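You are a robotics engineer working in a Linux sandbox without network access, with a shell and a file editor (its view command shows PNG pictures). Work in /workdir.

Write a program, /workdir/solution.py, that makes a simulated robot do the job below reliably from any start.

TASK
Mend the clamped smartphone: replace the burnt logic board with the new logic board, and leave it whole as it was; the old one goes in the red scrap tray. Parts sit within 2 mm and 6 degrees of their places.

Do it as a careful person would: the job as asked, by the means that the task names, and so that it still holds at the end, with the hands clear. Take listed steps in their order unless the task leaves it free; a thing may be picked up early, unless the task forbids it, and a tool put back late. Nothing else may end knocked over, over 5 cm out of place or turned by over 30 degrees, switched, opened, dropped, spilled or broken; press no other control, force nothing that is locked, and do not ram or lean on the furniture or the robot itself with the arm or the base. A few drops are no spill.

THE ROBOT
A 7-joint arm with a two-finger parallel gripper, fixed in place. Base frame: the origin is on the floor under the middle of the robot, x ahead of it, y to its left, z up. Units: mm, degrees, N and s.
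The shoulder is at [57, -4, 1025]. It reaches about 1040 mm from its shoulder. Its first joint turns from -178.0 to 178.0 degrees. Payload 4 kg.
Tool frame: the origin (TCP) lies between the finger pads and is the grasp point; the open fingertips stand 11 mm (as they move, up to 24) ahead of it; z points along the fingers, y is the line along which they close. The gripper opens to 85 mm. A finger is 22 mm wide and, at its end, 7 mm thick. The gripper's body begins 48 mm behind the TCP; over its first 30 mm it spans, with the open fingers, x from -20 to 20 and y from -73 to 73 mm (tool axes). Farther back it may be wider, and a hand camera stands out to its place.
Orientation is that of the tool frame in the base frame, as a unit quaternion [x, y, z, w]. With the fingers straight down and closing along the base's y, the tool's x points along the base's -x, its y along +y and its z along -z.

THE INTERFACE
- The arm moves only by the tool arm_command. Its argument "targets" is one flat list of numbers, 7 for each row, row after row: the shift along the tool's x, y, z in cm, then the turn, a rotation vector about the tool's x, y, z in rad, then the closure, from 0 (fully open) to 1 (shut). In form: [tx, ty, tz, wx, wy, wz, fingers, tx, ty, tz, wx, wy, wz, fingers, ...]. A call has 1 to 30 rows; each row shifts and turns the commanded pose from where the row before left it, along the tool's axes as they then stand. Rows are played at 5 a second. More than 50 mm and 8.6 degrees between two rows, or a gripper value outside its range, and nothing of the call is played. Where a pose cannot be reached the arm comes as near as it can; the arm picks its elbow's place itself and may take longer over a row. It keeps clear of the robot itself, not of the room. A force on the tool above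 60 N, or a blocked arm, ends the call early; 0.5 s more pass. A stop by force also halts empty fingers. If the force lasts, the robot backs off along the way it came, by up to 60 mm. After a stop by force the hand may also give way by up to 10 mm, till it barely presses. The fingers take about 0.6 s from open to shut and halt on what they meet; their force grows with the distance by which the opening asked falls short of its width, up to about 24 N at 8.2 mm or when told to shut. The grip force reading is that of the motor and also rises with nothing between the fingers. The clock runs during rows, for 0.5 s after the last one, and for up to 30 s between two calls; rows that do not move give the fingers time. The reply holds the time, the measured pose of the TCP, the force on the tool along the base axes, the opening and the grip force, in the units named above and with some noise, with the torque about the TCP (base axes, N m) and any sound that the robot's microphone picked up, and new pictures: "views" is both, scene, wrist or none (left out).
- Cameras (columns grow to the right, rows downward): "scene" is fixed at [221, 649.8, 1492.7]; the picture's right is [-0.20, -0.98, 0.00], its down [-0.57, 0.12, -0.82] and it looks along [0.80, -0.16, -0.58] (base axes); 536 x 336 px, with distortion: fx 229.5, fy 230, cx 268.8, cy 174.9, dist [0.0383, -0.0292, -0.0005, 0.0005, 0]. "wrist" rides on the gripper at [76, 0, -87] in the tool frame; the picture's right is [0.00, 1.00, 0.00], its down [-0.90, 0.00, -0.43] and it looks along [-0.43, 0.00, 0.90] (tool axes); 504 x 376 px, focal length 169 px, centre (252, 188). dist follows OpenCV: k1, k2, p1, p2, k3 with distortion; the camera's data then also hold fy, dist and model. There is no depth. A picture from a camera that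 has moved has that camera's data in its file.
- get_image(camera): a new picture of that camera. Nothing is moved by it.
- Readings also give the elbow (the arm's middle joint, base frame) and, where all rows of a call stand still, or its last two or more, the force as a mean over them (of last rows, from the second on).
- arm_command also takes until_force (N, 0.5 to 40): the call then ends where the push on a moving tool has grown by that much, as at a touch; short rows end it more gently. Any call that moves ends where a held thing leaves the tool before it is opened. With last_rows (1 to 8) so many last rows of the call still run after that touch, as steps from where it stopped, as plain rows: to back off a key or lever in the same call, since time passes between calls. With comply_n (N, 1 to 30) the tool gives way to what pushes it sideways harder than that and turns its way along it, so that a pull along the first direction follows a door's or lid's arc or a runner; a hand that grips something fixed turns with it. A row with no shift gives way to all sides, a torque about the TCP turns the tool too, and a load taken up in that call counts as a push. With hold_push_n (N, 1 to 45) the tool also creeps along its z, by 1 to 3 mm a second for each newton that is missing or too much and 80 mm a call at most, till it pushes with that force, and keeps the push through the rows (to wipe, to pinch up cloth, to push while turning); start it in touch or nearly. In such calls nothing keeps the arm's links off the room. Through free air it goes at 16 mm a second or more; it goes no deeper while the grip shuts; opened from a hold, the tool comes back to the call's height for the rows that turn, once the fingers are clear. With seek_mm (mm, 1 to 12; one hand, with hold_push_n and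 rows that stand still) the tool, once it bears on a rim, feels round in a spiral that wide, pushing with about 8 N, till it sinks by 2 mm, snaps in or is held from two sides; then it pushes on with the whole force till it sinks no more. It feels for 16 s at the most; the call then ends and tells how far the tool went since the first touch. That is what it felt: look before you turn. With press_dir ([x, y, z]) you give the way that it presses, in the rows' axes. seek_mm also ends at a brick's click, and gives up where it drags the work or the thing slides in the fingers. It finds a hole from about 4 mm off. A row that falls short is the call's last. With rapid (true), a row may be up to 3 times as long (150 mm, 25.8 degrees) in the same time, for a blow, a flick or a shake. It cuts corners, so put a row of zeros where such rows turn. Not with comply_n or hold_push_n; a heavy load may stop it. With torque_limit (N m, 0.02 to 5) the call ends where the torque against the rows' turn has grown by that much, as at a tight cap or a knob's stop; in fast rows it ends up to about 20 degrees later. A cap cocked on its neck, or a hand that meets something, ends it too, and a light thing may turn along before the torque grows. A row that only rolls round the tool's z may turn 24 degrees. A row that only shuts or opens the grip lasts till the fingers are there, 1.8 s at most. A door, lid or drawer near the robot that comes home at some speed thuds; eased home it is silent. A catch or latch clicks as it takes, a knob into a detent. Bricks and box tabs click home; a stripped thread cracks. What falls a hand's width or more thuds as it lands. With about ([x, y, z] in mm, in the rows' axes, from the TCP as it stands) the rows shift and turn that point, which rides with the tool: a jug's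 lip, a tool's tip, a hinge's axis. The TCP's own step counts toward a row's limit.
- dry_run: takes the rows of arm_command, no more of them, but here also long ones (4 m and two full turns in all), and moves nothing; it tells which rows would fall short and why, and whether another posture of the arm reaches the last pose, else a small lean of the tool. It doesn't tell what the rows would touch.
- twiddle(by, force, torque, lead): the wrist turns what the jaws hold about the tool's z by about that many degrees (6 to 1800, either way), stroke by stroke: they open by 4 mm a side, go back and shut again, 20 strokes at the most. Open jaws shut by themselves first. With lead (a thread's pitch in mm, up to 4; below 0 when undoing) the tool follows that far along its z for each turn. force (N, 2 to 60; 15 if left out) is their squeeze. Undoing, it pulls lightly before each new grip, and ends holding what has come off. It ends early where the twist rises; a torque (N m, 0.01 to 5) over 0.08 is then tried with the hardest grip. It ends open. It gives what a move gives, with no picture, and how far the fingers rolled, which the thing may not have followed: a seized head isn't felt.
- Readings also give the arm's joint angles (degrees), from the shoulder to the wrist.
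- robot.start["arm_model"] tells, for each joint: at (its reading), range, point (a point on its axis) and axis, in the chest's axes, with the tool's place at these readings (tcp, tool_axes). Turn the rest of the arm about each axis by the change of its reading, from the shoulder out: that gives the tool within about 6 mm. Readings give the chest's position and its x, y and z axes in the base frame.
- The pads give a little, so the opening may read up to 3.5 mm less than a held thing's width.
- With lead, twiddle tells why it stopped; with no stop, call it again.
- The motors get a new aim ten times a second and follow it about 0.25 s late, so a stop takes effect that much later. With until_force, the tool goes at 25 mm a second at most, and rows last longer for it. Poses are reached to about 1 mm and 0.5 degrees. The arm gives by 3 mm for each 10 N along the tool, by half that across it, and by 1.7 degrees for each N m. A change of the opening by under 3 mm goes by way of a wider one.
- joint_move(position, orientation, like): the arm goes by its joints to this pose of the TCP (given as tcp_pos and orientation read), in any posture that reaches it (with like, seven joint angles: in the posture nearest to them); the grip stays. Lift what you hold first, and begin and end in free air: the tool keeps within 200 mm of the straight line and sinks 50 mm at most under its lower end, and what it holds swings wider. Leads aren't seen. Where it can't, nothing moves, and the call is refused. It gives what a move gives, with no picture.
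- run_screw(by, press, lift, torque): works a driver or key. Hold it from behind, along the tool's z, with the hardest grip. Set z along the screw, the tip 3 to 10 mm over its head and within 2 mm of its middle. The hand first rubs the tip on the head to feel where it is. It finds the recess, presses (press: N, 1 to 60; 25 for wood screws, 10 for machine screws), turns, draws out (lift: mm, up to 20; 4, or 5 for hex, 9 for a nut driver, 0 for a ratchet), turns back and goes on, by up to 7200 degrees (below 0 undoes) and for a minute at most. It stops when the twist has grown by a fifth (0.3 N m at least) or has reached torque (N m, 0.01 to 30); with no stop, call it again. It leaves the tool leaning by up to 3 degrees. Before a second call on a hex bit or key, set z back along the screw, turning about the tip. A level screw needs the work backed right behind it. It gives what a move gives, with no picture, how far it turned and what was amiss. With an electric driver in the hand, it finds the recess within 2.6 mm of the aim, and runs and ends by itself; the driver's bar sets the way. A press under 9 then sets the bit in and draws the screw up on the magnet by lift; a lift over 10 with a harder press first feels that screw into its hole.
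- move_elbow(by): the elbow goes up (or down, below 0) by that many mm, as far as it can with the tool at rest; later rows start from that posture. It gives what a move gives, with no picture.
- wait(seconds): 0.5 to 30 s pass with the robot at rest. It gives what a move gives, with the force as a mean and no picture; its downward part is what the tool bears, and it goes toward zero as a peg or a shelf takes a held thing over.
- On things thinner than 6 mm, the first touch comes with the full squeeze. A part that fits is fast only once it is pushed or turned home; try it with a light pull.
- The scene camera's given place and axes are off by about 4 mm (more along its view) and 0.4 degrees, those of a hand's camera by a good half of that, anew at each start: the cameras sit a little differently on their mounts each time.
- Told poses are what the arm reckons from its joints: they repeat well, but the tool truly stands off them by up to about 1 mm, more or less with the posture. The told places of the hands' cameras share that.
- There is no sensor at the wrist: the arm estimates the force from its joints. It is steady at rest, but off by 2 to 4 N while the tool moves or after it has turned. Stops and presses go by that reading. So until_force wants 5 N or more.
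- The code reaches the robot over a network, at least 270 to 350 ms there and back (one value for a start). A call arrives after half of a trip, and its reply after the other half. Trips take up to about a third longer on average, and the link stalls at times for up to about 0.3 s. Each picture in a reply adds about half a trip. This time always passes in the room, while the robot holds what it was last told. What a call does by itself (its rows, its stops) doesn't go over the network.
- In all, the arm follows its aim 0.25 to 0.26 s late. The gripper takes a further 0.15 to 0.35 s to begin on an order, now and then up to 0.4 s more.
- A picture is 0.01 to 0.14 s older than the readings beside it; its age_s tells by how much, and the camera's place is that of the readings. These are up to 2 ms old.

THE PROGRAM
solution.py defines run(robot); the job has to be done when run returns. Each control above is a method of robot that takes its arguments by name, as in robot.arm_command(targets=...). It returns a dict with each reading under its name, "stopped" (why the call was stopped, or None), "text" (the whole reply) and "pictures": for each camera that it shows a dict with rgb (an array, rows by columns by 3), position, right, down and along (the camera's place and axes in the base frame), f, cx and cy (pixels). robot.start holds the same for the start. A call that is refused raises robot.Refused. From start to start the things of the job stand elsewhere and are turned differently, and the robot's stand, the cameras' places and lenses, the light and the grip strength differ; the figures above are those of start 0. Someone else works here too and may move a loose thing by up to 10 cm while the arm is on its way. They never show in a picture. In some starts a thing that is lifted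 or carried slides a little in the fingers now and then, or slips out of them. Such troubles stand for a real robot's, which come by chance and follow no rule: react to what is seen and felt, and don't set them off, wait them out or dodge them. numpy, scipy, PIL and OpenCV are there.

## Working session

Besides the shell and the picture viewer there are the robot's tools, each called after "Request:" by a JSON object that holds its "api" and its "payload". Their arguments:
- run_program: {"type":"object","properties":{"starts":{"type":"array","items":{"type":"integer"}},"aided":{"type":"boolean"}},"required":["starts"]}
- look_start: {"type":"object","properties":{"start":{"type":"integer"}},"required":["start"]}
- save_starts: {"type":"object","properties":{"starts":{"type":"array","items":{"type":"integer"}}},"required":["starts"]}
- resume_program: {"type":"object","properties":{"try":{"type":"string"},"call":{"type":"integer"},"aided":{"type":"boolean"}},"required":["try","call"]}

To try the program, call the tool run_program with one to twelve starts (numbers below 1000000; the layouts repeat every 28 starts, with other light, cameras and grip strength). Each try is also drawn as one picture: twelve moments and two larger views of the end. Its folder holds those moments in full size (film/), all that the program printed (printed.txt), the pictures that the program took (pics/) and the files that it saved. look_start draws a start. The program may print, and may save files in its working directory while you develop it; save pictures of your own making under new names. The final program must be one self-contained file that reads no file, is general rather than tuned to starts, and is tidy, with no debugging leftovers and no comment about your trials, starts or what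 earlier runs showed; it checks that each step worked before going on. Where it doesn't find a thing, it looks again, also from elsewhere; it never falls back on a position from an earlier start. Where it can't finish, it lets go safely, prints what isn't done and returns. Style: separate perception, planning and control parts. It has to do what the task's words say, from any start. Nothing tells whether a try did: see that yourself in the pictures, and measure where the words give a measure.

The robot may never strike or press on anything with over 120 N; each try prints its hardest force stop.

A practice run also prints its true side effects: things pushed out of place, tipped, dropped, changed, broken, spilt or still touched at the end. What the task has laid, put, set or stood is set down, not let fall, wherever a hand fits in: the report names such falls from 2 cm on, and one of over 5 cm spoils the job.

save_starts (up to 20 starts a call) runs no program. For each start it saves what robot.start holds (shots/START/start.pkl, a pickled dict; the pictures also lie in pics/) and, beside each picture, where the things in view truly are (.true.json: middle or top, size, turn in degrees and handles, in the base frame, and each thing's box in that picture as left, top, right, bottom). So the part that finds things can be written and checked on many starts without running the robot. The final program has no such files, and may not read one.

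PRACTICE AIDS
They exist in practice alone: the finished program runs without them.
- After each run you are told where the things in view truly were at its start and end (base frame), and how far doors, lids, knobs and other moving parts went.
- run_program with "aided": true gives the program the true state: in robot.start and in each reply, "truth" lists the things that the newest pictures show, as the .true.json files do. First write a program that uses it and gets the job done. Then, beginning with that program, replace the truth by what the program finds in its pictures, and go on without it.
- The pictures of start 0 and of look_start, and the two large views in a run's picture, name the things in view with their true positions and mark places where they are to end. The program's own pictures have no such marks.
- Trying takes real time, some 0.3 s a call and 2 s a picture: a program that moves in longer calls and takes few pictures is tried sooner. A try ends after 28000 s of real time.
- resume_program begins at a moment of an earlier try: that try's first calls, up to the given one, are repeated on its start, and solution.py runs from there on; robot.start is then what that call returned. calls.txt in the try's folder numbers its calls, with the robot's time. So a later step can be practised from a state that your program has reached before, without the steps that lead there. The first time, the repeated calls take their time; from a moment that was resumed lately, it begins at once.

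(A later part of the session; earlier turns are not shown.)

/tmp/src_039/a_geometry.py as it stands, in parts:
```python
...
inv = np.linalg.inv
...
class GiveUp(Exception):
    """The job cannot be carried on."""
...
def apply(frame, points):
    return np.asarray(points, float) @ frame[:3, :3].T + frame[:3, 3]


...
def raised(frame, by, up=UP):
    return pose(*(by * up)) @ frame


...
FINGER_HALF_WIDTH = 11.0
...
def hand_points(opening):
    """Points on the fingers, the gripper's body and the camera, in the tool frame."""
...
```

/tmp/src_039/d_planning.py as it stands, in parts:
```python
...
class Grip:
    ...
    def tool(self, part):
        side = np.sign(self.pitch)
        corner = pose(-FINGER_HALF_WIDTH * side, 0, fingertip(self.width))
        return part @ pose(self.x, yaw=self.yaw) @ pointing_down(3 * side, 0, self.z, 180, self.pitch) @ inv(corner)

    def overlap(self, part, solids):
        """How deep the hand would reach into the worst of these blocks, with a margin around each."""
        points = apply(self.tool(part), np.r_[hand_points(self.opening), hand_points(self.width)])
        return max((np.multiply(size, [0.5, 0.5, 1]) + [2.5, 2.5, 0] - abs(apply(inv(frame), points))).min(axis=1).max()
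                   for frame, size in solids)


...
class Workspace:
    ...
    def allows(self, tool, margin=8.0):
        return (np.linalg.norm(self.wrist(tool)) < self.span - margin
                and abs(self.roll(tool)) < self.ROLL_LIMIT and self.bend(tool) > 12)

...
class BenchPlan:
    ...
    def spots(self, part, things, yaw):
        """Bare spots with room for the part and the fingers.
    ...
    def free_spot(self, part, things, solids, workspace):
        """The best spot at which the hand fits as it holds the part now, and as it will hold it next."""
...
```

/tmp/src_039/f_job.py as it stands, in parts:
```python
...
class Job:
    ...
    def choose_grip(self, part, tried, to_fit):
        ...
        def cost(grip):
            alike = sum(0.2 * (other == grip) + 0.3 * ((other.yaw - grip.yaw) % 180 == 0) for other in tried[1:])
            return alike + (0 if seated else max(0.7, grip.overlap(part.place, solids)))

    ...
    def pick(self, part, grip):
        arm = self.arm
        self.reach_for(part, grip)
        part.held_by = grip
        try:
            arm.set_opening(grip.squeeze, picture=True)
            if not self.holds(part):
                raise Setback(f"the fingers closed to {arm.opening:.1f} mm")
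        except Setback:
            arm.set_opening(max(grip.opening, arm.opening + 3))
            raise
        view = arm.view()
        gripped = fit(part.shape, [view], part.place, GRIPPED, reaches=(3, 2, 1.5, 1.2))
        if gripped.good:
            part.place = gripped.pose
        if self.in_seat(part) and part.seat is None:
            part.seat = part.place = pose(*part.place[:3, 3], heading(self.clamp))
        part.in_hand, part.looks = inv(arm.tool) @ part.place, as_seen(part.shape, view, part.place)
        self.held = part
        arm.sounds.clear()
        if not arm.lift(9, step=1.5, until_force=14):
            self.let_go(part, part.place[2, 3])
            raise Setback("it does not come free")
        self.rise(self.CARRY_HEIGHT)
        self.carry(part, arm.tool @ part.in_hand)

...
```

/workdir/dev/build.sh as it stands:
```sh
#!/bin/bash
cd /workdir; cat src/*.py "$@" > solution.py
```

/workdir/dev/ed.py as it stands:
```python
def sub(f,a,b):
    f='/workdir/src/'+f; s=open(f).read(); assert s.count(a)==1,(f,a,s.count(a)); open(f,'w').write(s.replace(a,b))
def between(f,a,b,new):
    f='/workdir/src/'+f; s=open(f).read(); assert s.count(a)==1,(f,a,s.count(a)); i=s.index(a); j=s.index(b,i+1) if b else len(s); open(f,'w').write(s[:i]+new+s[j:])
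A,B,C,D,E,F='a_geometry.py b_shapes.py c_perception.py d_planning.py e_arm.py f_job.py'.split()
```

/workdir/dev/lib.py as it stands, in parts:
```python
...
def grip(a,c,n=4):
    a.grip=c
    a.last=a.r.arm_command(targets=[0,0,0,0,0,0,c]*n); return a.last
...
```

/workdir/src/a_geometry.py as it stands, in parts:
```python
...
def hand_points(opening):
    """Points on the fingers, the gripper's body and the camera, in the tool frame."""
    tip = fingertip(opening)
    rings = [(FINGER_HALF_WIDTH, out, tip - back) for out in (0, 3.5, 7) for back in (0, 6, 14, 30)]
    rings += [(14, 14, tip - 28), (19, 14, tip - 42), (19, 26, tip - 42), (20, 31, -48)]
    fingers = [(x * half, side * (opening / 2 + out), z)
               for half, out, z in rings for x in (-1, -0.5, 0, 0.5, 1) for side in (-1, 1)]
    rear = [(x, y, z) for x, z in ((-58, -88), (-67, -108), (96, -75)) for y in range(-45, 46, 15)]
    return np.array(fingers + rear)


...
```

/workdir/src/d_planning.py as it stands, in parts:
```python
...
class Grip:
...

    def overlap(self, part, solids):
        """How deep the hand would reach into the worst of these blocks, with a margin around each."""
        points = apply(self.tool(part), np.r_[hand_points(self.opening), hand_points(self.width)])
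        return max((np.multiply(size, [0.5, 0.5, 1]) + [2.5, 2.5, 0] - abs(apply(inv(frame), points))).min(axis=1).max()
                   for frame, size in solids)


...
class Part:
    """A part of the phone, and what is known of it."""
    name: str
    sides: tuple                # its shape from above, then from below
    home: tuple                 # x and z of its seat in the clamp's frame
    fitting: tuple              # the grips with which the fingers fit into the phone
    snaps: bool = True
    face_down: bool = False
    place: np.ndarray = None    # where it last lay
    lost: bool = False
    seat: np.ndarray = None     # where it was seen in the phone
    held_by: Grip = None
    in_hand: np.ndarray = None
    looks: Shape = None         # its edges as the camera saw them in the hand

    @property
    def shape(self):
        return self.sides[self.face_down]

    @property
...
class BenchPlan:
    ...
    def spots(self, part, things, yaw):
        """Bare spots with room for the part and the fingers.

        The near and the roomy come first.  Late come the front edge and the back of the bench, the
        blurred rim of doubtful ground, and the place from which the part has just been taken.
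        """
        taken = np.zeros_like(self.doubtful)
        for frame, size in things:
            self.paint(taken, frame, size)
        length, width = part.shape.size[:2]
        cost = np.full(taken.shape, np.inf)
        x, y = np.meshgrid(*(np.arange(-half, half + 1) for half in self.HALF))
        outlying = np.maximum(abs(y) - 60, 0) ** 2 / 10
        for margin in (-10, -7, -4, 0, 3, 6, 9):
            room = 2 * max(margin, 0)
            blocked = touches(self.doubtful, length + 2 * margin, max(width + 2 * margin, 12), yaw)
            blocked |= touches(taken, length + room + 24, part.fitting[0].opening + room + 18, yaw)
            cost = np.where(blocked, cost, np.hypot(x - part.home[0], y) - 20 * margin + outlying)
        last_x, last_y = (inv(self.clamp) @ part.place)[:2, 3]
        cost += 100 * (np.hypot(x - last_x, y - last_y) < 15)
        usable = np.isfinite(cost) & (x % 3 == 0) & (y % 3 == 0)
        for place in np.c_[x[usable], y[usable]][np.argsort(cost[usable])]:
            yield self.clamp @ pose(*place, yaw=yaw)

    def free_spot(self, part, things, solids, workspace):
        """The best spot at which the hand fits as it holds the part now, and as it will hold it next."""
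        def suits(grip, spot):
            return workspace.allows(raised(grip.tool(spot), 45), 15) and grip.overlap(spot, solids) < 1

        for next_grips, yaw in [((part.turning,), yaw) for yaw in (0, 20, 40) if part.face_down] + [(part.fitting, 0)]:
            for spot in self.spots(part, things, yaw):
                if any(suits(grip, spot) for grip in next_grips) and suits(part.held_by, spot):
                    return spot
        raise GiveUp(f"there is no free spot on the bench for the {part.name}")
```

```bash
cd /workdir; cp -r /tmp/src_039 /tmp/src_040 2>/dev/null; (python3 dev/plans.py 037 039 041 > /tmp/plans_before.txt 2>&1 &) ; sleep 8; cat > /tmp/ed3.py <<'EOF'
exec(open('/workdir/dev/ed.py').read())
sub(A,'''    rings = [(FINGER_HALF_WIDTH, out, tip - back) for out in (0, 3.5, 7) for back in (0, 6, 14, 30)]
''','''    rings = [(FINGER_HALF_WIDTH, out, tip - back) for back in (0, 6, 14, 30) for out in (0, 3.5, 7 + back / 4)]
''')
sub(D,'''    def overlap(self, part, solids):
        """How deep the hand would reach into the worst of these blocks, with a margin around each."""
        points = apply(self.tool(part), np.r_[hand_points(self.opening), hand_points(self.width)])
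        return max((np.multiply(size, [0.5, 0.5, 1]) + [2.5, 2.5, 0] - abs(apply(inv(frame), points))).min(axis=1).max()
                   for frame, size in solids)
''','''    def overlap(self, part, solids, margin=2.5):
        """How much deeper than a graze the hand would reach into any of these blocks, with a margin around each."""
        points = apply(self.tool(part), np.r_[hand_points(self.opening), hand_points(self.width)])
        depths = [np.multiply(size, [0.5, 0.5, 1]) + [margin, margin, 0] - abs(apply(inv(frame), points))
                  for frame, size in solids]
        return max(0.0, np.min(depths, axis=2).max() - 0.7)
''')
sub(D,'''    lost: bool = False
''','''    lost: bool = False
    taken_from: list = field(default_factory=list)
''')
sub(D,'''and the place from which the part has just been taken.''','''and the places from which the part has already been taken.''')
sub(D,'''        last_x, last_y = (inv(self.clamp) @ part.place)[:2, 3]
        cost += 100 * (np.hypot(x - last_x, y - last_y) < 15)
''','''        for old_x, old_y in ((inv(self.clamp) @ place)[:2, 3] for place in part.taken_from):
            cost += 100 * (np.hypot(x - old_x, y - old_y) < 15)
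''')
between(D,'    def free_spot(','        raise GiveUp(f"there is no free','''    def free_spot(self, part, things, solids, workspace):
        """The best spot at which the hand fits as it holds the part now, and as it will hold it next.

        Where it can, it leaves room to spare, since the part never comes to lie exactly on the spot.
        """
        def suits(grip, spot, margin):
            return workspace.allows(raised(grip.tool(spot), 45), 15) and not grip.overlap(spot, solids, margin)

        for next_grips, yaw in [((part.turning,), yaw) for yaw in (0, 20, 40) if part.face_down] + [(part.fitting, 0)]:
            for margin in (5.5, 2.5):
                for spot in self.spots(part, things, yaw):
                    if any(suits(grip, spot, margin) for grip in next_grips) and suits(part.held_by, spot, margin):
                        return spot
''')
sub(F,'''(0 if seated else max(0.7, grip.overlap(part.place, solids)))''','''(0 if seated else grip.overlap(part.place, solids))''')
sub(F,'''        self.held = part
        arm.sounds.clear()
''','''        part.taken_from.append(part.place)
        self.held = part
        arm.sounds.clear()
''')
EOF
python3 /tmp/ed3.py; awk 'length>120{print FILENAME": "FNR": "length}' src/*.py; python3 dev/plans.py 037 039 041 > /tmp/plans_after.txt 2>&1; sleep 5; paste /tmp/plans_before.txt <(cut -d' ' -f3- /tmp/plans_after.txt)
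```

```text
037_start50 True [[-180, -51], [-30, -87], [51, -72]]	[[-180, -51], [-30, -87], [51, -72]]
037_start51 True [[-180, -66], [-249, 12], [-12, -72]]	[[-180, -66], [-249, 12], [-12, -72]]
037_start57 True [[-180, -48], [-60, -87], [21, -72]]	[[-180, -48], [-60, -87], [21, -72]]
Traceback (most recent call last):	recent call last):
  File "/workdir/dev/plans.py", line 23, in <module>	File "/workdir/dev/plans.py", line 23, in <module>
    job=mkjob(run)	  job=mkjob(run)
  File "/workdir/dev/plans.py", line 11, in mkjob	File "/workdir/dev/plans.py", line 11, in mkjob
    job.tray=job.spot_in(views,TRAY,0,90); job.new.place=job.spot_in(views,BOARD,16,180); job.block=job.spot_in(views,BLOCK,0,90,job.new.place,60,needed=False)	  job.tray=job.spot_in(views,TRAY,0,90); job.new.place=job.spot_in(views,BOARD,16,180); job.block=job.spot_in(views,BLOCK,0,90,job.new.place,60,needed=False)
  File "src", line 1148, in spot_in	File "src", line 1154, in spot_in
  File "src", line 1169, in look_for	File "src", line 1175, in look_for
  File "src", line 1176, in look_around	File "src", line 1182, in look_around
  File "src", line 1302, in rise	File "src", line 1308, in rise
AttributeError: 'Job' object has no attribute 'arm'	object has no attribute 'arm'
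```

```bash
cd /workdir; grep -n "spot_in\|look_around\|mount" runs/037_start58/log.txt | head -30 | cut -c1-180; sed -i 's/^        job=mkjob(run)$/        try: job=mkjob(run)\n        except AttributeError: print(run,"needs more looks"); continue/' dev/plans.py; python3 dev/plans.py 035 036 > /tmp/pa1.txt 2>&1 & python3 dev/plans.py 037 041 > /tmp/pa2.txt 2>&1; wait; cat /tmp/pa1.txt /tmp/pa2.txt
```

```text
28:      fit p tray spot_in<survey n1 [172.  -15.8  -0.   -0.    0.   -0.5] d[-0.  -0.8 -0.  -0.   0.  -1.7] e0.86 c1.00 s1.00
29:      fit p tray spot_in<survey n1 [160.4 -15.7  -0.   -0.    0.   -0.4] d[-0.6 -0.7 -0.  -0.   0.  -1.6] e0.73 c1.00 s1.00
30:      fit p tray spot_in<survey n1 [172.4 -24.3  -0.   -0.    0.   -0.4] d[ 0.4  1.7 -0.   0.   0.  -1.5] e0.67 c1.00 s1.00
31:      fit p tray spot_in<survey n1 [172.5  -3.8  -0.   -0.    0.   -1.3] d[ 0.5  0.2 -0.   0.   0.   0. ] e0.50 c1.00 s1.00
32:      fit p tray spot_in<survey n8 [172.3 -15.2  -0.   -0.    0.    0.1] d[ 0.3  0.6  0.  -0.   0.   0.6] e0.81 c1.00 s1.00
33:      fit p tray spot_in<survey n8 [160.3 -15.3  -0.   -0.    0.   -0.1] d[-0.1  0.5  0.  -0.   0.   0.3] e0.66 c1.00 s1.00
34:      fit p tray spot_in<survey n8 [172.4 -24.3  -0.   -0.    0.   -0.5] d[ 0.  -0.   0.  -0.   0.  -0.1] e0.59 c1.00 s1.00
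35:      fit  board spot_in<survey n1 [-200.4   57.8   17.7   -0.     0.   -12.6] d[ 1.9 -0.8  1.6  0.  -0.   2.4] e0.84 c0.83 s1.00
36:      fit  board spot_in<survey n1 [-208.8   38.8   10.9    0.     0.   167.1] d[ 3.4 -2.  -5.1  0.  -0.   2.1] e0.37 c0.22 s1.00
37:      fit  board spot_in<survey n1 [-211.1   54.3   11.7    0.     0.    75.8] d[ 2.1  4.8 -4.3 -0.   0.   0.8] e0.44 c0.06 s1.00
38:      fit  board spot_in<survey n1 [-204.6   47.1   16.     0.     0.   166.1] d[ 1.5  0.5  0.  -0.   0.   6.1] e0.35 c-0.17 s1.00
39:      fit  board spot_in<survey n8 [-202.1   59.3   15.2   -0.     0.   -13.2] d[-2.1  1.1 -2.4  0.   0.  -0.7] e0.63 c0.86 s1.00
40:      fit  board spot_in<survey n1 [-202.8   59.7   16.4   -0.     0.   -13.4] d[ 0.2 -0.2  0.3  0.  -0.   1.6] e0.95 c0.87 s0.78
41:      fit  board spot_in<survey n1 [-204.6   56.8   14.7    0.     0.   166.5] d[ 1.3 -2.5 -1.3  0.  -0.   1.5] e0.55 c-0.26 s0.95
42:      fit  board spot_in<survey n1 [-205.3   35.3   17.1    0.     0.   166.8] d[-1.   1.6  1.1 -0.  -0.  -3.2] e0.41 c0.43 s1.00
43:      fit  board spot_in<survey n1 [-213.5   51.5   13.6    0.     0.    76.7] d[ 1.1  1.8 -2.4  0.   0.   1.7] e0.37 c0.23 s1.00
44:      fit  board spot_in<survey n8 [-202.1   59.3   15.2   -0.     0.   -13.2] d[ 0.8 -0.3 -1.1  0.   0.   0.1] e0.63 c0.86 s1.00
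45:      fit  board spot_in<survey n1 [-51.2  -0.7  15.5  -0.    0.   -0.7] d[-1.3  0.2 -0.6  0.  -0.   4.3] e0.29 c-0.29 s1.00
46:      fit  board spot_in<survey n1 [-43.8  16.6  16.   -0.    0.  -89.3] d[ 0.4  0.2 -0.   0.   0.   0.7] e0.27 c0.23 s1.00
47:      fit  board spot_in<survey n1 [-43.2  -8.9  19.2   0.    0.   90.6] d[ 0.1 -1.8  3.2  0.  -0.   0.6] e0.32 c-0.31 s1.00
48:      fit  board spot_in<survey n1 [-169.7   32.9   21.7    0.     0.   167.1] d[-4.3 -0.6  5.7 -0.  -0.  -2.9] e0.38 c-0.33 s0.87
49:      fit  board spot_in<survey n1 [177.9 -85.1  18.8   0.    0.   90. ] d[ 2.1  1.9  2.8  0.   0.  -5. ] e0.43 c0.14 s1.00
50:      fit  board spot_in<survey n1 [151.9 -85.   18.6  -0.    0.  -90.3] d[-2.  -5.1  2.6  0.  -0.  -0.3] e0.38 c0.10 s1.00
51:      fit  board spot_in<survey n1 [171.3 -85.1  18.8  -0.    0.  -90.4] d[-1.9 -4.7  2.8  0.  -0.  -0.4] e0.42 c0.26 s1.00
52:#18 t76.4 rise<look_around tip[20.5  1.6] low70.6 y180 p0.3 w10.0 F[ 0  0 -2]  
53:#19 t80.4 look_from<look_around tip[   1.5 -110.9] low77.8 y91 p20.6 w85.2 F[ 2 -3 -1]   J[ 39  34 -10 106  16  21 -14] r-0 b21 PIC off[ 0.3  0.9 -0.3]
54:#20 t94.8 look_from<look_around tip[-33.8  -1.8] low81.1 y-179 p0.1 w85.2 F[-2  2 -1]   J[ 37  63 -37  47  33  78  72] r87 b74 PIC off[ 0.7  0.9 -0.1]
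55:      fit  board settled<look_around n2 [-200.    56.7   17.7   -0.    -1.   -13.3] d[ 1.1 -0.4  0.8 -0.2 -0.2  0.1] e0.92 c0.85 s1.00
56:      fit  board settled<look_around n2 [-201.9   58.    16.    -0.     0.   -13.1] d[-2.1  0.8  0.   0.  -0.   0.2] e0.88 c0.83 s1.00
57:      fit  board settled<look_around n2 [-197.9   55.3   19.5   -0.     0.   -13.2] d[ 2.4 -0.9 -0.  -0.  -0.   0.1] e0.85 c0.82 s1.00
035_start35 True [[-57, -90], [-294, -33], [66, -69]]
035_start36 True [[-180, -48], [-60, -87], [21, -72]]
035_start37 True [[-180, -36], [-63, -87], [18, -72]]
035_start38 True [[-180, -39], [-282, 0], [-12, -72]]
035_start39 True [[-279, -69], [-57, -87], [24, -72]]
035_start40 True [[-63, -90], [-279, -24], [63, -72]]
035_start41 True [[-276, -81], [-129, -63], [-12, -72]]
035_start42 True [[-180, -42], [-30, -87], [51, -72]]
035_start43 True [[-180, -48], [-282, -27], [-12, -72]]
035_start44 True [[-180, -36], [-282, 27], [-12, -72]]
035_start45 True [[-66, -90], [-279, -36], [60, -72]]
035_start46 True [[-141, 87], [-261, -60], [-12, -72]]
036_start47 True [[-180, -51], [-231, 27], [-12, -72]]
036_start48 True [[-180, -42], [-267, 36], [-12, -72]]
036_start49 needs more looks
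036_start50 True [[-180, -48], [-33, -87], [48, -72]]
036_start51 True [[-180, -66], [-249, 12], [-12, -72]]
036_start52 True [[-273, -69], [-132, -75], [-12, -72]]
036_start53 True [[-42, -90], [-273, -21], [-294, -75]]
036_start54 True [[-180, -54], [-282, 0], [-12, -72]]
036_start55 True [[-15, -90], [81, -87], [-138, -102]]
036_start56 True [[-279, 0], [12, -87], [-69, -72]]
036_start57 True [[-180, -48], [-60, -87], [21, -72]]
036_start58 needs more looks
037_start50 True [[-180, -51], [-30, -87], [51, -72]]
037_start51 True [[-180, -66], [-249, 12], [-12, -72]]
037_start57 True [[-180, -48], [-60, -87], [21, -72]]
037_start58 needs more looks
037_start59 True [[-180, -36], [-225, 42], [-12, -72]]
037_start60 True [[-57, -90], [-132, 84], [66, -69]]
037_start61 True [[-180, -51], [-282, 0], [-12, -72]]
037_start62 True [[-180, -48], [-273, 30], [-12, -72]]
037_start63 True [[-48, -90], [-294, -36], [96, -96]]
037_start64 True [[-180, -48], [-282, -54], [-12, -72]]
037_start65 True [[-180, -36], [-282, -6], [-12, -72]]
037_start66 True [[-180, -39], [-282, 39], [-12, -72]]
041_start103 True [[-180, -51], [-231, 27], [-12, -72]]
041_start105 True [[-180, -27], [-282, -3], [-12, -72]]
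```

```bash
cd /workdir; dev/build.sh dev/log.py
```

```text
(no output)
```

Request:
{"api": "run_program", "payload": {"starts": [109,63,53,55,106,69], "aided": true}}

```text
start 109: the program ran to its end; ended at 393 s after 211 calls; force stops 0; side effects: none; picture: runs/043_start109/film.png
truly, at the start (base frame, mm): new logic board middle [373.0, 581.0, 779.0], turned -66.0 degrees; back shell middle [516.0, 474.0, 784.0], turned -45.0 degrees; red scrap tray top [627.0, 342.0, 764.0], turned -45.0 degrees; red scrap tray middle [627.0, 342.0, 769.0], turned -45.0 degrees
truly, at the end (base frame, mm): back shell middle [516.0, 474.0, 784.0], turned -45.0 degrees; burnt logic board middle [617.0, 348.0, 767.0], turned -45.0 degrees; red scrap tray top [626.0, 341.0, 764.0], turned -45.0 degrees; ribbed rest middle [599.0, 528.0, 768.0], turned -45.0 degrees; red scrap tray middle [626.0, 341.0, 769.0], turned -45.0 degrees; small block rest middle [373.0, 581.0, 768.0], turned -66.0 degrees; data cable USB plug middle [555.0, 653.0, 764.0], turned -45.0 degrees; soldering iron cord middle [629.0, 632.0, 765.0]; soldering iron middle [796.0, 563.0, 785.0], turned 45.0 degrees; soldering station middle [617.0, 742.0, 783.0], turned -45.0 degrees; sim tray middle [542.0, 749.0, 761.0], turned -124.0 degrees; iron rest middle [788.0, 555.0, 776.0], turned -45.0 degrees; soldering station dial middle [577.0, 778.0, 780.0], turned to 0.0 degrees (shut 0.0, open 140.0); stencil pouch middle [572.0, 799.0, 761.0], turned -134.0 degrees; parts tray middle [519.0, 848.0, 770.0], turned -132.0 degrees; soldering tile middle [891.0, 453.0, 761.0], turned -45.0 degrees
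truly, parts that move: top pedestal drawer slides from 0 (shut) to 455 (open) mm: 0 at the start, 0 to 0 on the way, 0 at the end; soldering station dial turns from 0 (shut) to 140 (open) degrees: 0 at the start, 0 to 0 on the way, 0 at the end
done: take the back shell off
done: take the board guard off
done: take the ribbon connector off
done: put the burnt logic board in the scrap tray
done: fit the new logic board
done: fit the ribbon connector
done: fit the board guard
done: fit the back shell

start 63: the program ran to its end; ended at 390 s after 200 calls; force stops 0; side effects: none; picture: runs/043_start63/film.png
truly, at the start (base frame, mm): new logic board middle [357.0, 601.0, 779.0], turned -51.0 degrees; back shell middle [516.0, 474.0, 784.0], turned -45.0 degrees; red scrap tray top [627.0, 342.0, 764.0], turned -45.0 degrees
truly, at the end (base frame, mm): back shell middle [516.0, 474.0, 784.0], turned -45.0 degrees; burnt logic board middle [614.0, 348.0, 766.0], turned -45.0 degrees; red scrap tray top [627.0, 341.0, 764.0], turned -45.0 degrees; ribbed rest middle [599.0, 528.0, 768.0], turned -45.0 degrees; red scrap tray middle [627.0, 341.0, 769.0], turned -45.0 degrees; data cable USB plug middle [555.0, 653.0, 764.0], turned -45.0 degrees; soldering iron cord middle [629.0, 632.0, 765.0]; small block rest middle [357.0, 601.0, 768.0], turned -51.0 degrees; soldering iron middle [796.0, 563.0, 785.0], turned 45.0 degrees; soldering station middle [617.0, 742.0, 783.0], turned -45.0 degrees; sim tray middle [542.0, 749.0, 761.0], turned -124.0 degrees; iron rest middle [788.0, 555.0, 776.0], turned -45.0 degrees; stencil pouch middle [572.0, 799.0, 761.0], turned -134.0 degrees; parts tray middle [519.0, 848.0, 770.0],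 turned -132.0 degrees; soldering tile middle [891.0, 453.0, 761.0], turned -45.0 degrees; rosin tub lid middle [653.0, 850.0, 784.0], turned -95.0 degrees
done: take the back shell off
done: take the board guard off
done: take the ribbon connector off
done: put the burnt logic board in the scrap tray
done: fit the new logic board
done: fit the ribbon connector
done: fit the board guard
done: fit the back shell

start 53: the program ran to its end; ended at 472 s after 229 calls; force stops 0; side effects: none; picture: runs/043_start53/film.png
truly, at the start (base frame, mm): new logic board middle [373.0, 581.0, 779.0], turned -66.0 degrees; back shell middle [516.0, 474.0, 784.0], turned -45.0 degrees; red scrap tray top [627.0, 342.0, 764.0], turned -45.0 degrees; small block rest middle [373.0, 581.0, 768.0], turned -66.0 degrees
truly, at the end (base frame, mm): back shell middle [516.0, 474.0, 784.0], turned -45.0 degrees; burnt logic board middle [616.0, 347.0, 767.0], turned -45.0 degrees; red scrap tray top [627.0, 342.0, 764.0], turned -45.0 degrees; ribbed rest middle [599.0, 528.0, 768.0], turned -45.0 degrees; red scrap tray middle [627.0, 342.0, 769.0], turned -45.0 degrees; small block rest middle [373.0, 581.0, 768.0], turned -66.0 degrees; data cable USB plug middle [555.0, 653.0, 764.0], turned -45.0 degrees; soldering iron cord middle [629.0, 632.0, 765.0]; soldering iron middle [796.0, 563.0, 785.0], turned 45.0 degrees; soldering station middle [617.0, 742.0, 783.0], turned -45.0 degrees; sim tray middle [542.0, 749.0, 761.0], turned -124.0 degrees; iron rest middle [788.0, 555.0, 776.0], turned -45.0 degrees; parts tray middle [519.0, 848.0, 770.0], turned -132.0 degrees; soldering tile middle [891.0, 453.0, 761.0], turned -45.0 degrees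; rosin tub lid middle [653.0, 850.0, 784.0], turned -95.0 degrees; data cable middle [358.0, 844.0, 762.0]
truly, parts that move: soldering station dial turns from 0 (shut) to 140 (open) degrees: 0 at the start, 0 to 0 on the way, 0 at the end; top pedestal drawer slides from 0 (shut) to 455 (open) mm: 0 at the start, 0 to 0 on the way, 0 at the end; tweezer leg turns from 0 (shut) to 3 (open) degrees: -0 at the start, -0 to -0 on the way, -0 at the end
done: take the back shell off
done: take the board guard off
done: take the ribbon connector off
done: put the burnt logic board in the scrap tray
done: fit the new logic board
done: fit the ribbon connector
done: fit the board guard
done: fit the back shell

start 55: the program ran to its end; ended at 389 s after 211 calls; force stops 0; side effects: none; picture: runs/043_start55/film.png
truly, at the start (base frame, mm): new logic board middle [358.0, 651.0, 779.0], turned -41.0 degrees; back shell middle [516.0, 545.0, 784.0], turned -45.0 degrees; red scrap tray top [627.0, 412.0, 764.0], turned -45.0 degrees; red scrap tray middle [627.0, 412.0, 769.0], turned -45.0 degrees; ribbed rest middle [599.0, 599.0, 768.0], turned -45.0 degrees; small block rest middle [358.0, 651.0, 768.0], turned -41.0 degrees
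truly, at the end (base frame, mm): back shell middle [516.0, 545.0, 784.0], turned -45.0 degrees; burnt logic board middle [616.0, 418.0, 767.0], turned -45.0 degrees; red scrap tray top [627.0, 413.0, 764.0], turned -45.0 degrees; ribbed rest middle [599.0, 599.0, 768.0], turned -45.0 degrees; red scrap tray middle [627.0, 413.0, 769.0], turned -45.0 degrees; small block rest middle [358.0, 651.0, 768.0], turned -41.0 degrees; data cable USB plug middle [555.0, 723.0, 764.0], turned -45.0 degrees; soldering iron cord middle [629.0, 702.0, 765.0]; soldering iron middle [796.0, 634.0, 785.0], turned 45.0 degrees; soldering station middle [617.0, 813.0, 783.0], turned -45.0 degrees; sim tray middle [542.0, 820.0, 761.0], turned -124.0 degrees; iron rest middle [788.0, 626.0, 776.0], turned -45.0 degrees; soldering station dial middle [577.0, 849.0, 780.0], turned to 0.0 degrees (shut 0.0, open 140.0); stencil pouch middle [572.0, 869.0, 761.0], turned -134.0 degrees; gasket card middle [514.0, 886.0, 769.0], turned -132.0 degrees; connector strip middle [489.0, 885.0, 766.0], turned -42.0 degrees
truly, parts that move: soldering station dial turns from 0 (shut) to 140 (open) degrees: 0 at the start, 0 to 0 on the way, 0 at the end
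done: take the back shell off
done: take the board guard off
done: take the ribbon connector off
burnt logic board: the fingers closed to 54.3 mm
done: put the burnt logic board in the scrap tray
done: fit the new logic board
done: fit the ribbon connector
done: fit the board guard
done: fit the back shell

start 106: the program ran to its end; ended at 435 s after 217 calls; force stops 0; side effects: none; picture: runs/043_start106/film.png
truly, at the start (base frame, mm): new logic board middle [365.0, 707.0, 779.0], turned -29.0 degrees; back shell middle [445.0, 545.0, 784.0], turned -45.0 degrees; red scrap tray top [556.0, 412.0, 764.0], turned -45.0 degrees; red scrap tray middle [556.0, 412.0, 769.0], turned -45.0 degrees; board change leaflet middle [796.0, 227.0, 893.0], turned -43.0 degrees; ribbed rest middle [528.0, 599.0, 768.0], turned -45.0 degrees
truly, at the end (base frame, mm): back shell middle [445.0, 545.0, 784.0], turned -45.0 degrees; burnt logic board middle [546.0, 418.0, 767.0], turned -45.0 degrees; red scrap tray top [557.0, 413.0, 764.0], turned -45.0 degrees; ribbed rest middle [528.0, 599.0, 768.0], turned -45.0 degrees; red scrap tray middle [557.0, 413.0, 769.0], turned -45.0 degrees; small block rest middle [365.0, 707.0, 768.0], turned -29.0 degrees; data cable USB plug middle [484.0, 723.0, 764.0], turned -45.0 degrees; soldering iron cord middle [558.0, 702.0, 765.0]; soldering iron middle [725.0, 634.0, 785.0], turned 45.0 degrees; soldering station middle [546.0, 813.0, 783.0], turned -45.0 degrees; sim tray middle [472.0, 820.0, 761.0], turned -124.0 degrees; iron rest middle [717.0, 626.0, 776.0], turned -45.0 degrees; stencil pouch middle [501.0, 869.0, 761.0], turned -134.0 degrees; gasket card middle [443.0, 886.0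, 769.0], turned -132.0 degrees; connector strip middle [419.0, 885.0, 766.0], turned -42.0 degrees; connector strip middle [431.0, 899.0, 766.0], turned -42.0 degrees
done: take the back shell off
done: take the board guard off
done: take the ribbon connector off
done: put the burnt logic board in the scrap tray
done: fit the new logic board
done: fit the ribbon connector
done: fit the board guard
done: fit the back shell

start 69: the program ran to its end; ended at 381 s after 206 calls; force stops 0; side effects: none; picture: runs/043_start69/film.png
truly, at the start (base frame, mm): new logic board middle [386.0, 481.0, 779.0], turned -56.0 degrees; back shell middle [516.0, 332.0, 784.0], turned -45.0 degrees; red scrap tray top [627.0, 200.0, 764.0], turned -45.0 degrees; small block rest middle [386.0, 481.0, 768.0], turned -56.0 degrees
truly, at the end (base frame, mm): back shell middle [516.0, 332.0, 784.0], turned -45.0 degrees; burnt logic board middle [617.0, 206.0, 767.0], turned -45.0 degrees; red scrap tray top [627.0, 200.0, 764.0], turned -45.0 degrees; ribbed rest middle [599.0, 387.0, 768.0], turned -45.0 degrees; red scrap tray middle [627.0, 200.0, 769.0], turned -45.0 degrees; data cable USB plug middle [555.0, 511.0, 764.0], turned -45.0 degrees; soldering iron cord middle [629.0, 490.0, 765.0]; small block rest middle [386.0, 481.0, 768.0], turned -56.0 degrees; soldering iron middle [796.0, 421.0, 785.0], turned 45.0 degrees; soldering station middle [617.0, 601.0, 783.0], turned -45.0 degrees; sim tray middle [543.0, 607.0, 761.0], turned -124.0 degrees; iron rest middle [788.0, 414.0, 776.0], turned -45.0 degrees; stencil pouch middle [572.0, 657.0, 761.0], turned -134.0 degrees; soldering tile middle [891.0, 311.0, 761.0], turned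 -45.0 degrees; glass dish middle [849.0, 566.0, 776.0], turned -45.0 degrees; data cable middle [359.0, 703.0, 762.0]
truly, parts that move: hot plate dial turns from 0 (shut) to 140 (open) degrees: 0 at the start, 0 to 0 on the way, 0 at the end
done: take the back shell off
done: take the board guard off
done: take the ribbon connector off
done: put the burnt logic board in the scrap tray
done: fit the new logic board
done: fit the ribbon connector
done: fit the board guard
done: fit the back shell
```

```bash
cd /workdir; python3 dev/sum.py 043
```

```text
043_start53 t471.8 shell @-44,-90 | guard @-270,-21 | conne @-246,-81 | tray @163,-19 | board | conne | guard @-264,15 | shell 
043_start55 t389.0 shell @-1,-90 | guard @-91,-88 | conne @163,-96 | tray #85!burnt logic board: the fingers closed to 54.3 mm @164,-18 | boardx2 | conne | guard | shell 
043_start63 t390.0 shell @-48,-89 | guard @-121,0 | conne @115,-92 | tray @161,-19 | board | conne | guard | shell 
043_start69 t381.2 shell #31:H[0.0,0.2,-2.9,-0.5,0.0,-0.1] @-291,-74 | guard @-127,-61 | conne @32,-72 | tray @162,-18 | board | conne | guard | shell 
043_start106 t435.1 shell @-182,-48 | guard @-21,-87 | conne @101,-72 | tray @164,-19 | board @-78,-80 | conne | guard | shell 
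043_start109 t392.6 shell @-33,-87 | guard @-274,-70 | conne @139,-96 | tray @163,-20 | board | conne | guard | shellx2 
```

```bash
cd /workdir; grep -n "grip board guard\|\*\*\*\|found\|guard let_go" runs/043_start53/log.txt | cut -c1-170; n=$(grep -n "done: fit the ribbon" runs/043_start53/log.txt | cut -d: -f1); sed -n "$n,+22p" runs/043_start53/log.txt | cut -c1-170
```

```text
74:*** done: take the back shell off
75:      grip board guard  [39.  0. 22.  0. -0.  0.] (-4, 0.4, -6, 0.0) overlap 0.0
102:      fit  guard let_go<park n1 [-273.6  -20.6    0.     0.     0.     0.2] d[-0.  -0.2 -0.  -0.   0.   0.1] e0.97 c0.94 s1.00
103:*** done: take the board guard off
134:*** done: take the ribbon connector off
166:*** done: put the burnt logic board in the scrap tray
204:*** done: fit the new logic board
241:*** done: fit the ribbon connector
242:      grip board guard  [-273.6  -20.6    0.     0.     0.     0.2] (-4, 0.4, -6, 0.0) overlap 0.0
264:      found board guard  [-275.5   78.7    0.     0.     0.     2.7] truth [-275.3   78.7    2.9] yaw2 tilt0
265:      grip board guard  [-275.5   78.7    0.     0.     0.     2.7] (0, -0.5, 22, -90) overlap 0.0
293:      fit  guard let_go<park n1 [-264.     9.1    0.     0.     0.     0.3] d[ 0.1 -0.  -0.   0.  -0.   0.3] e0.88 c0.75 s1.00
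295:      grip board guard  [-264.     9.1    0.     0.     0.     0.3] (3, 0.4, 8, 0.0) overlap 0.0
327:      fit  guard let_go<install n1 [39.4  0.3 22.   0.   0.   0.5] d[ 0.2  0.1 -0.  -0.   0.   0.5] e0.94 c0.98 s1.00
328:*** done: fit the board guard
364:*** done: fit the back shell
*** done: fit the ribbon connector
      grip board guard  [-273.6  -20.6    0.     0.     0.     0.2] (-4, 0.4, -6, 0.0) overlap 0.0
#153 t316.0 sight<transfer tip[-269.2  -20.9] low47.4 y-180 p-6.0 w58.0 F[-1  0  0]  
#154 t317.5 sight<transfer tip[-269.7  -21.5] low22.9 y-180 p-5.9 w58.0 F[0 0 0]   PIC off[-0.3 -0.4 -0.4]
      fit  guard sight<transfer n1 [-274.6  -20.3    0.     0.     0.    -0.7] d[-1.   0.2 -0.   0.  -0.  -0.9] e0.02 c0.10 s1.00
#155 t319.8 rise<look_around tip[-269.4  -21.3] low70.1 y-180 p-5.9 w58.0 F[1 0 0]  
#156 t323.0 look_from<look_around tip[-227.2 -121.4] low78.9 y114 p20.2 w85.3 F[ 0 -1 -1]   J[63 37 -8 97 10 26 -8] r0 b26 PIC off[-0.9 -0.3 -0.2]
#157 t334.4 look_from<look_around tip[-303.6  -35.2] low82.0 y-156 p-0.1 w85.3 F[ 2 -1  1]   J[ 66  69 -30  29  28  86  80] r87 b84 PIC off[-0.5 -0.2  0.2]
      fit  guard settled<look_around n2 [-275.5   78.8   -0.1   -0.2    0.4    2.8] d[-0.1  1.2 -1.3  0.8  0.  -0.2] e0.94 c0.97 s0.88
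      fit  guard settled<look_around n2 [-275.5   78.7    0.     0.     0.     2.7] d[ 0.  -0.1 -0.  -0.   0.  -0.1] e0.94 c0.97 s0.88
      fit  guard settled<look_around n2 [-273.6   67.9   12.3   -5.     3.4    6.3] d[ 0.4  3.7 -3.4  1.   1.7  2. ] e0.64 c0.97 s0.88
      fit  guard settled<look_around n2 [-287.2   70.    -0.5   -1.6    1.7   92.6] d[-0.1 -0.1  0.1 -0.5  0.4 -0.2] e0.66 c0.79 s0.88
      fit  guard settled<look_around n2 [-287.1   69.9    0.     0.     0.    92. ] d[-0.1 -0.1 -0.   0.   0.  -0.6] e0.65 c0.81 s0.86
      fit  guard settled<look_around n2 [-286.8   68.5    1.2   -2.5    1.9   92.5] d[ 3.8  0.7 -3.9  0.1 -1.   0.1] e0.65 c0.78 s0.88
      fit  guard settled<look_around n2 [-287.1   69.9    0.     0.     0.    92. ] d[ 1.4  0.2 -0.   0.   0.  -0.5] e0.65 c0.81 s0.86
      fit  guard settled<look_around n2 [-266.3   67.1    0.    -0.     0.   -87.7] d[ 0.4  0.  -0.   0.  -0.  -0.6] e0.48 c0.26 s1.00
      fit  guard settled<look_around n2 [-275.    76.7    2.7    1.7   -1.5    2. ] d[ 0.2  1.2  1.7  0.1 -1.3 -0. ] e0.96 c1.00 s0.69
      fit  guard settled<look_around n2 [-274.9   75.2    4.     0.     0.     2.3] d[ 0.  -1.6 -0.   0.  -0.   0.3] e0.95 c1.00 s0.70
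      fit  guard settled<look_around n2 [-275.    76.8    2.7    2.3    2.9 -177.9] d[-0.2 -1.2  1.7 -0.1  1.4 -0. ] e0.96 c1.00 s0.69
      fit  guard settled<look_around n2 [-274.9   75.2    4.    -0.     0.  -177.7] d[-0.1  1.6 -0.  -0.   0.   0.3] e0.95 c1.00 s0.70
      fit  guard settled<look_around n2 [-273.    67.6   14.5   22.3    0.1 -176.2] d[  4.1 -10.6 -12.6   1.3  14.5   0. ] e0.70 c1.00 s0.68
      fit  guard settled<look_around n2 [-273.1   67.8   14.4   -0.   -14.3    2.4] d[ -4.   10.5 -12.7  -1.5 -14.5   0. ] e0.70 c1.00 s0.68
      fit  guard settled<look_around n2 [-280.8   60.7   16.    -0.     0.   -88.4] d[-1.   0.1 -0.  -0.   0.  -0.1] e0.56 c1.00 s0.70
```

```bash
cd /workdir; dev/build.sh; rm -rf /tmp/src_044; cp -r src /tmp/src_044; python3 -c "import ast;ast.parse(open('solution.py').read())"; grep -c -i 'open(\|pickle\|truth\|_log\|trial\|TODO\|debug' solution.py; md5sum solution.py
```

```text
0
ee823ac7d4d4abf29f34236edbe6cac9  solution.py
```

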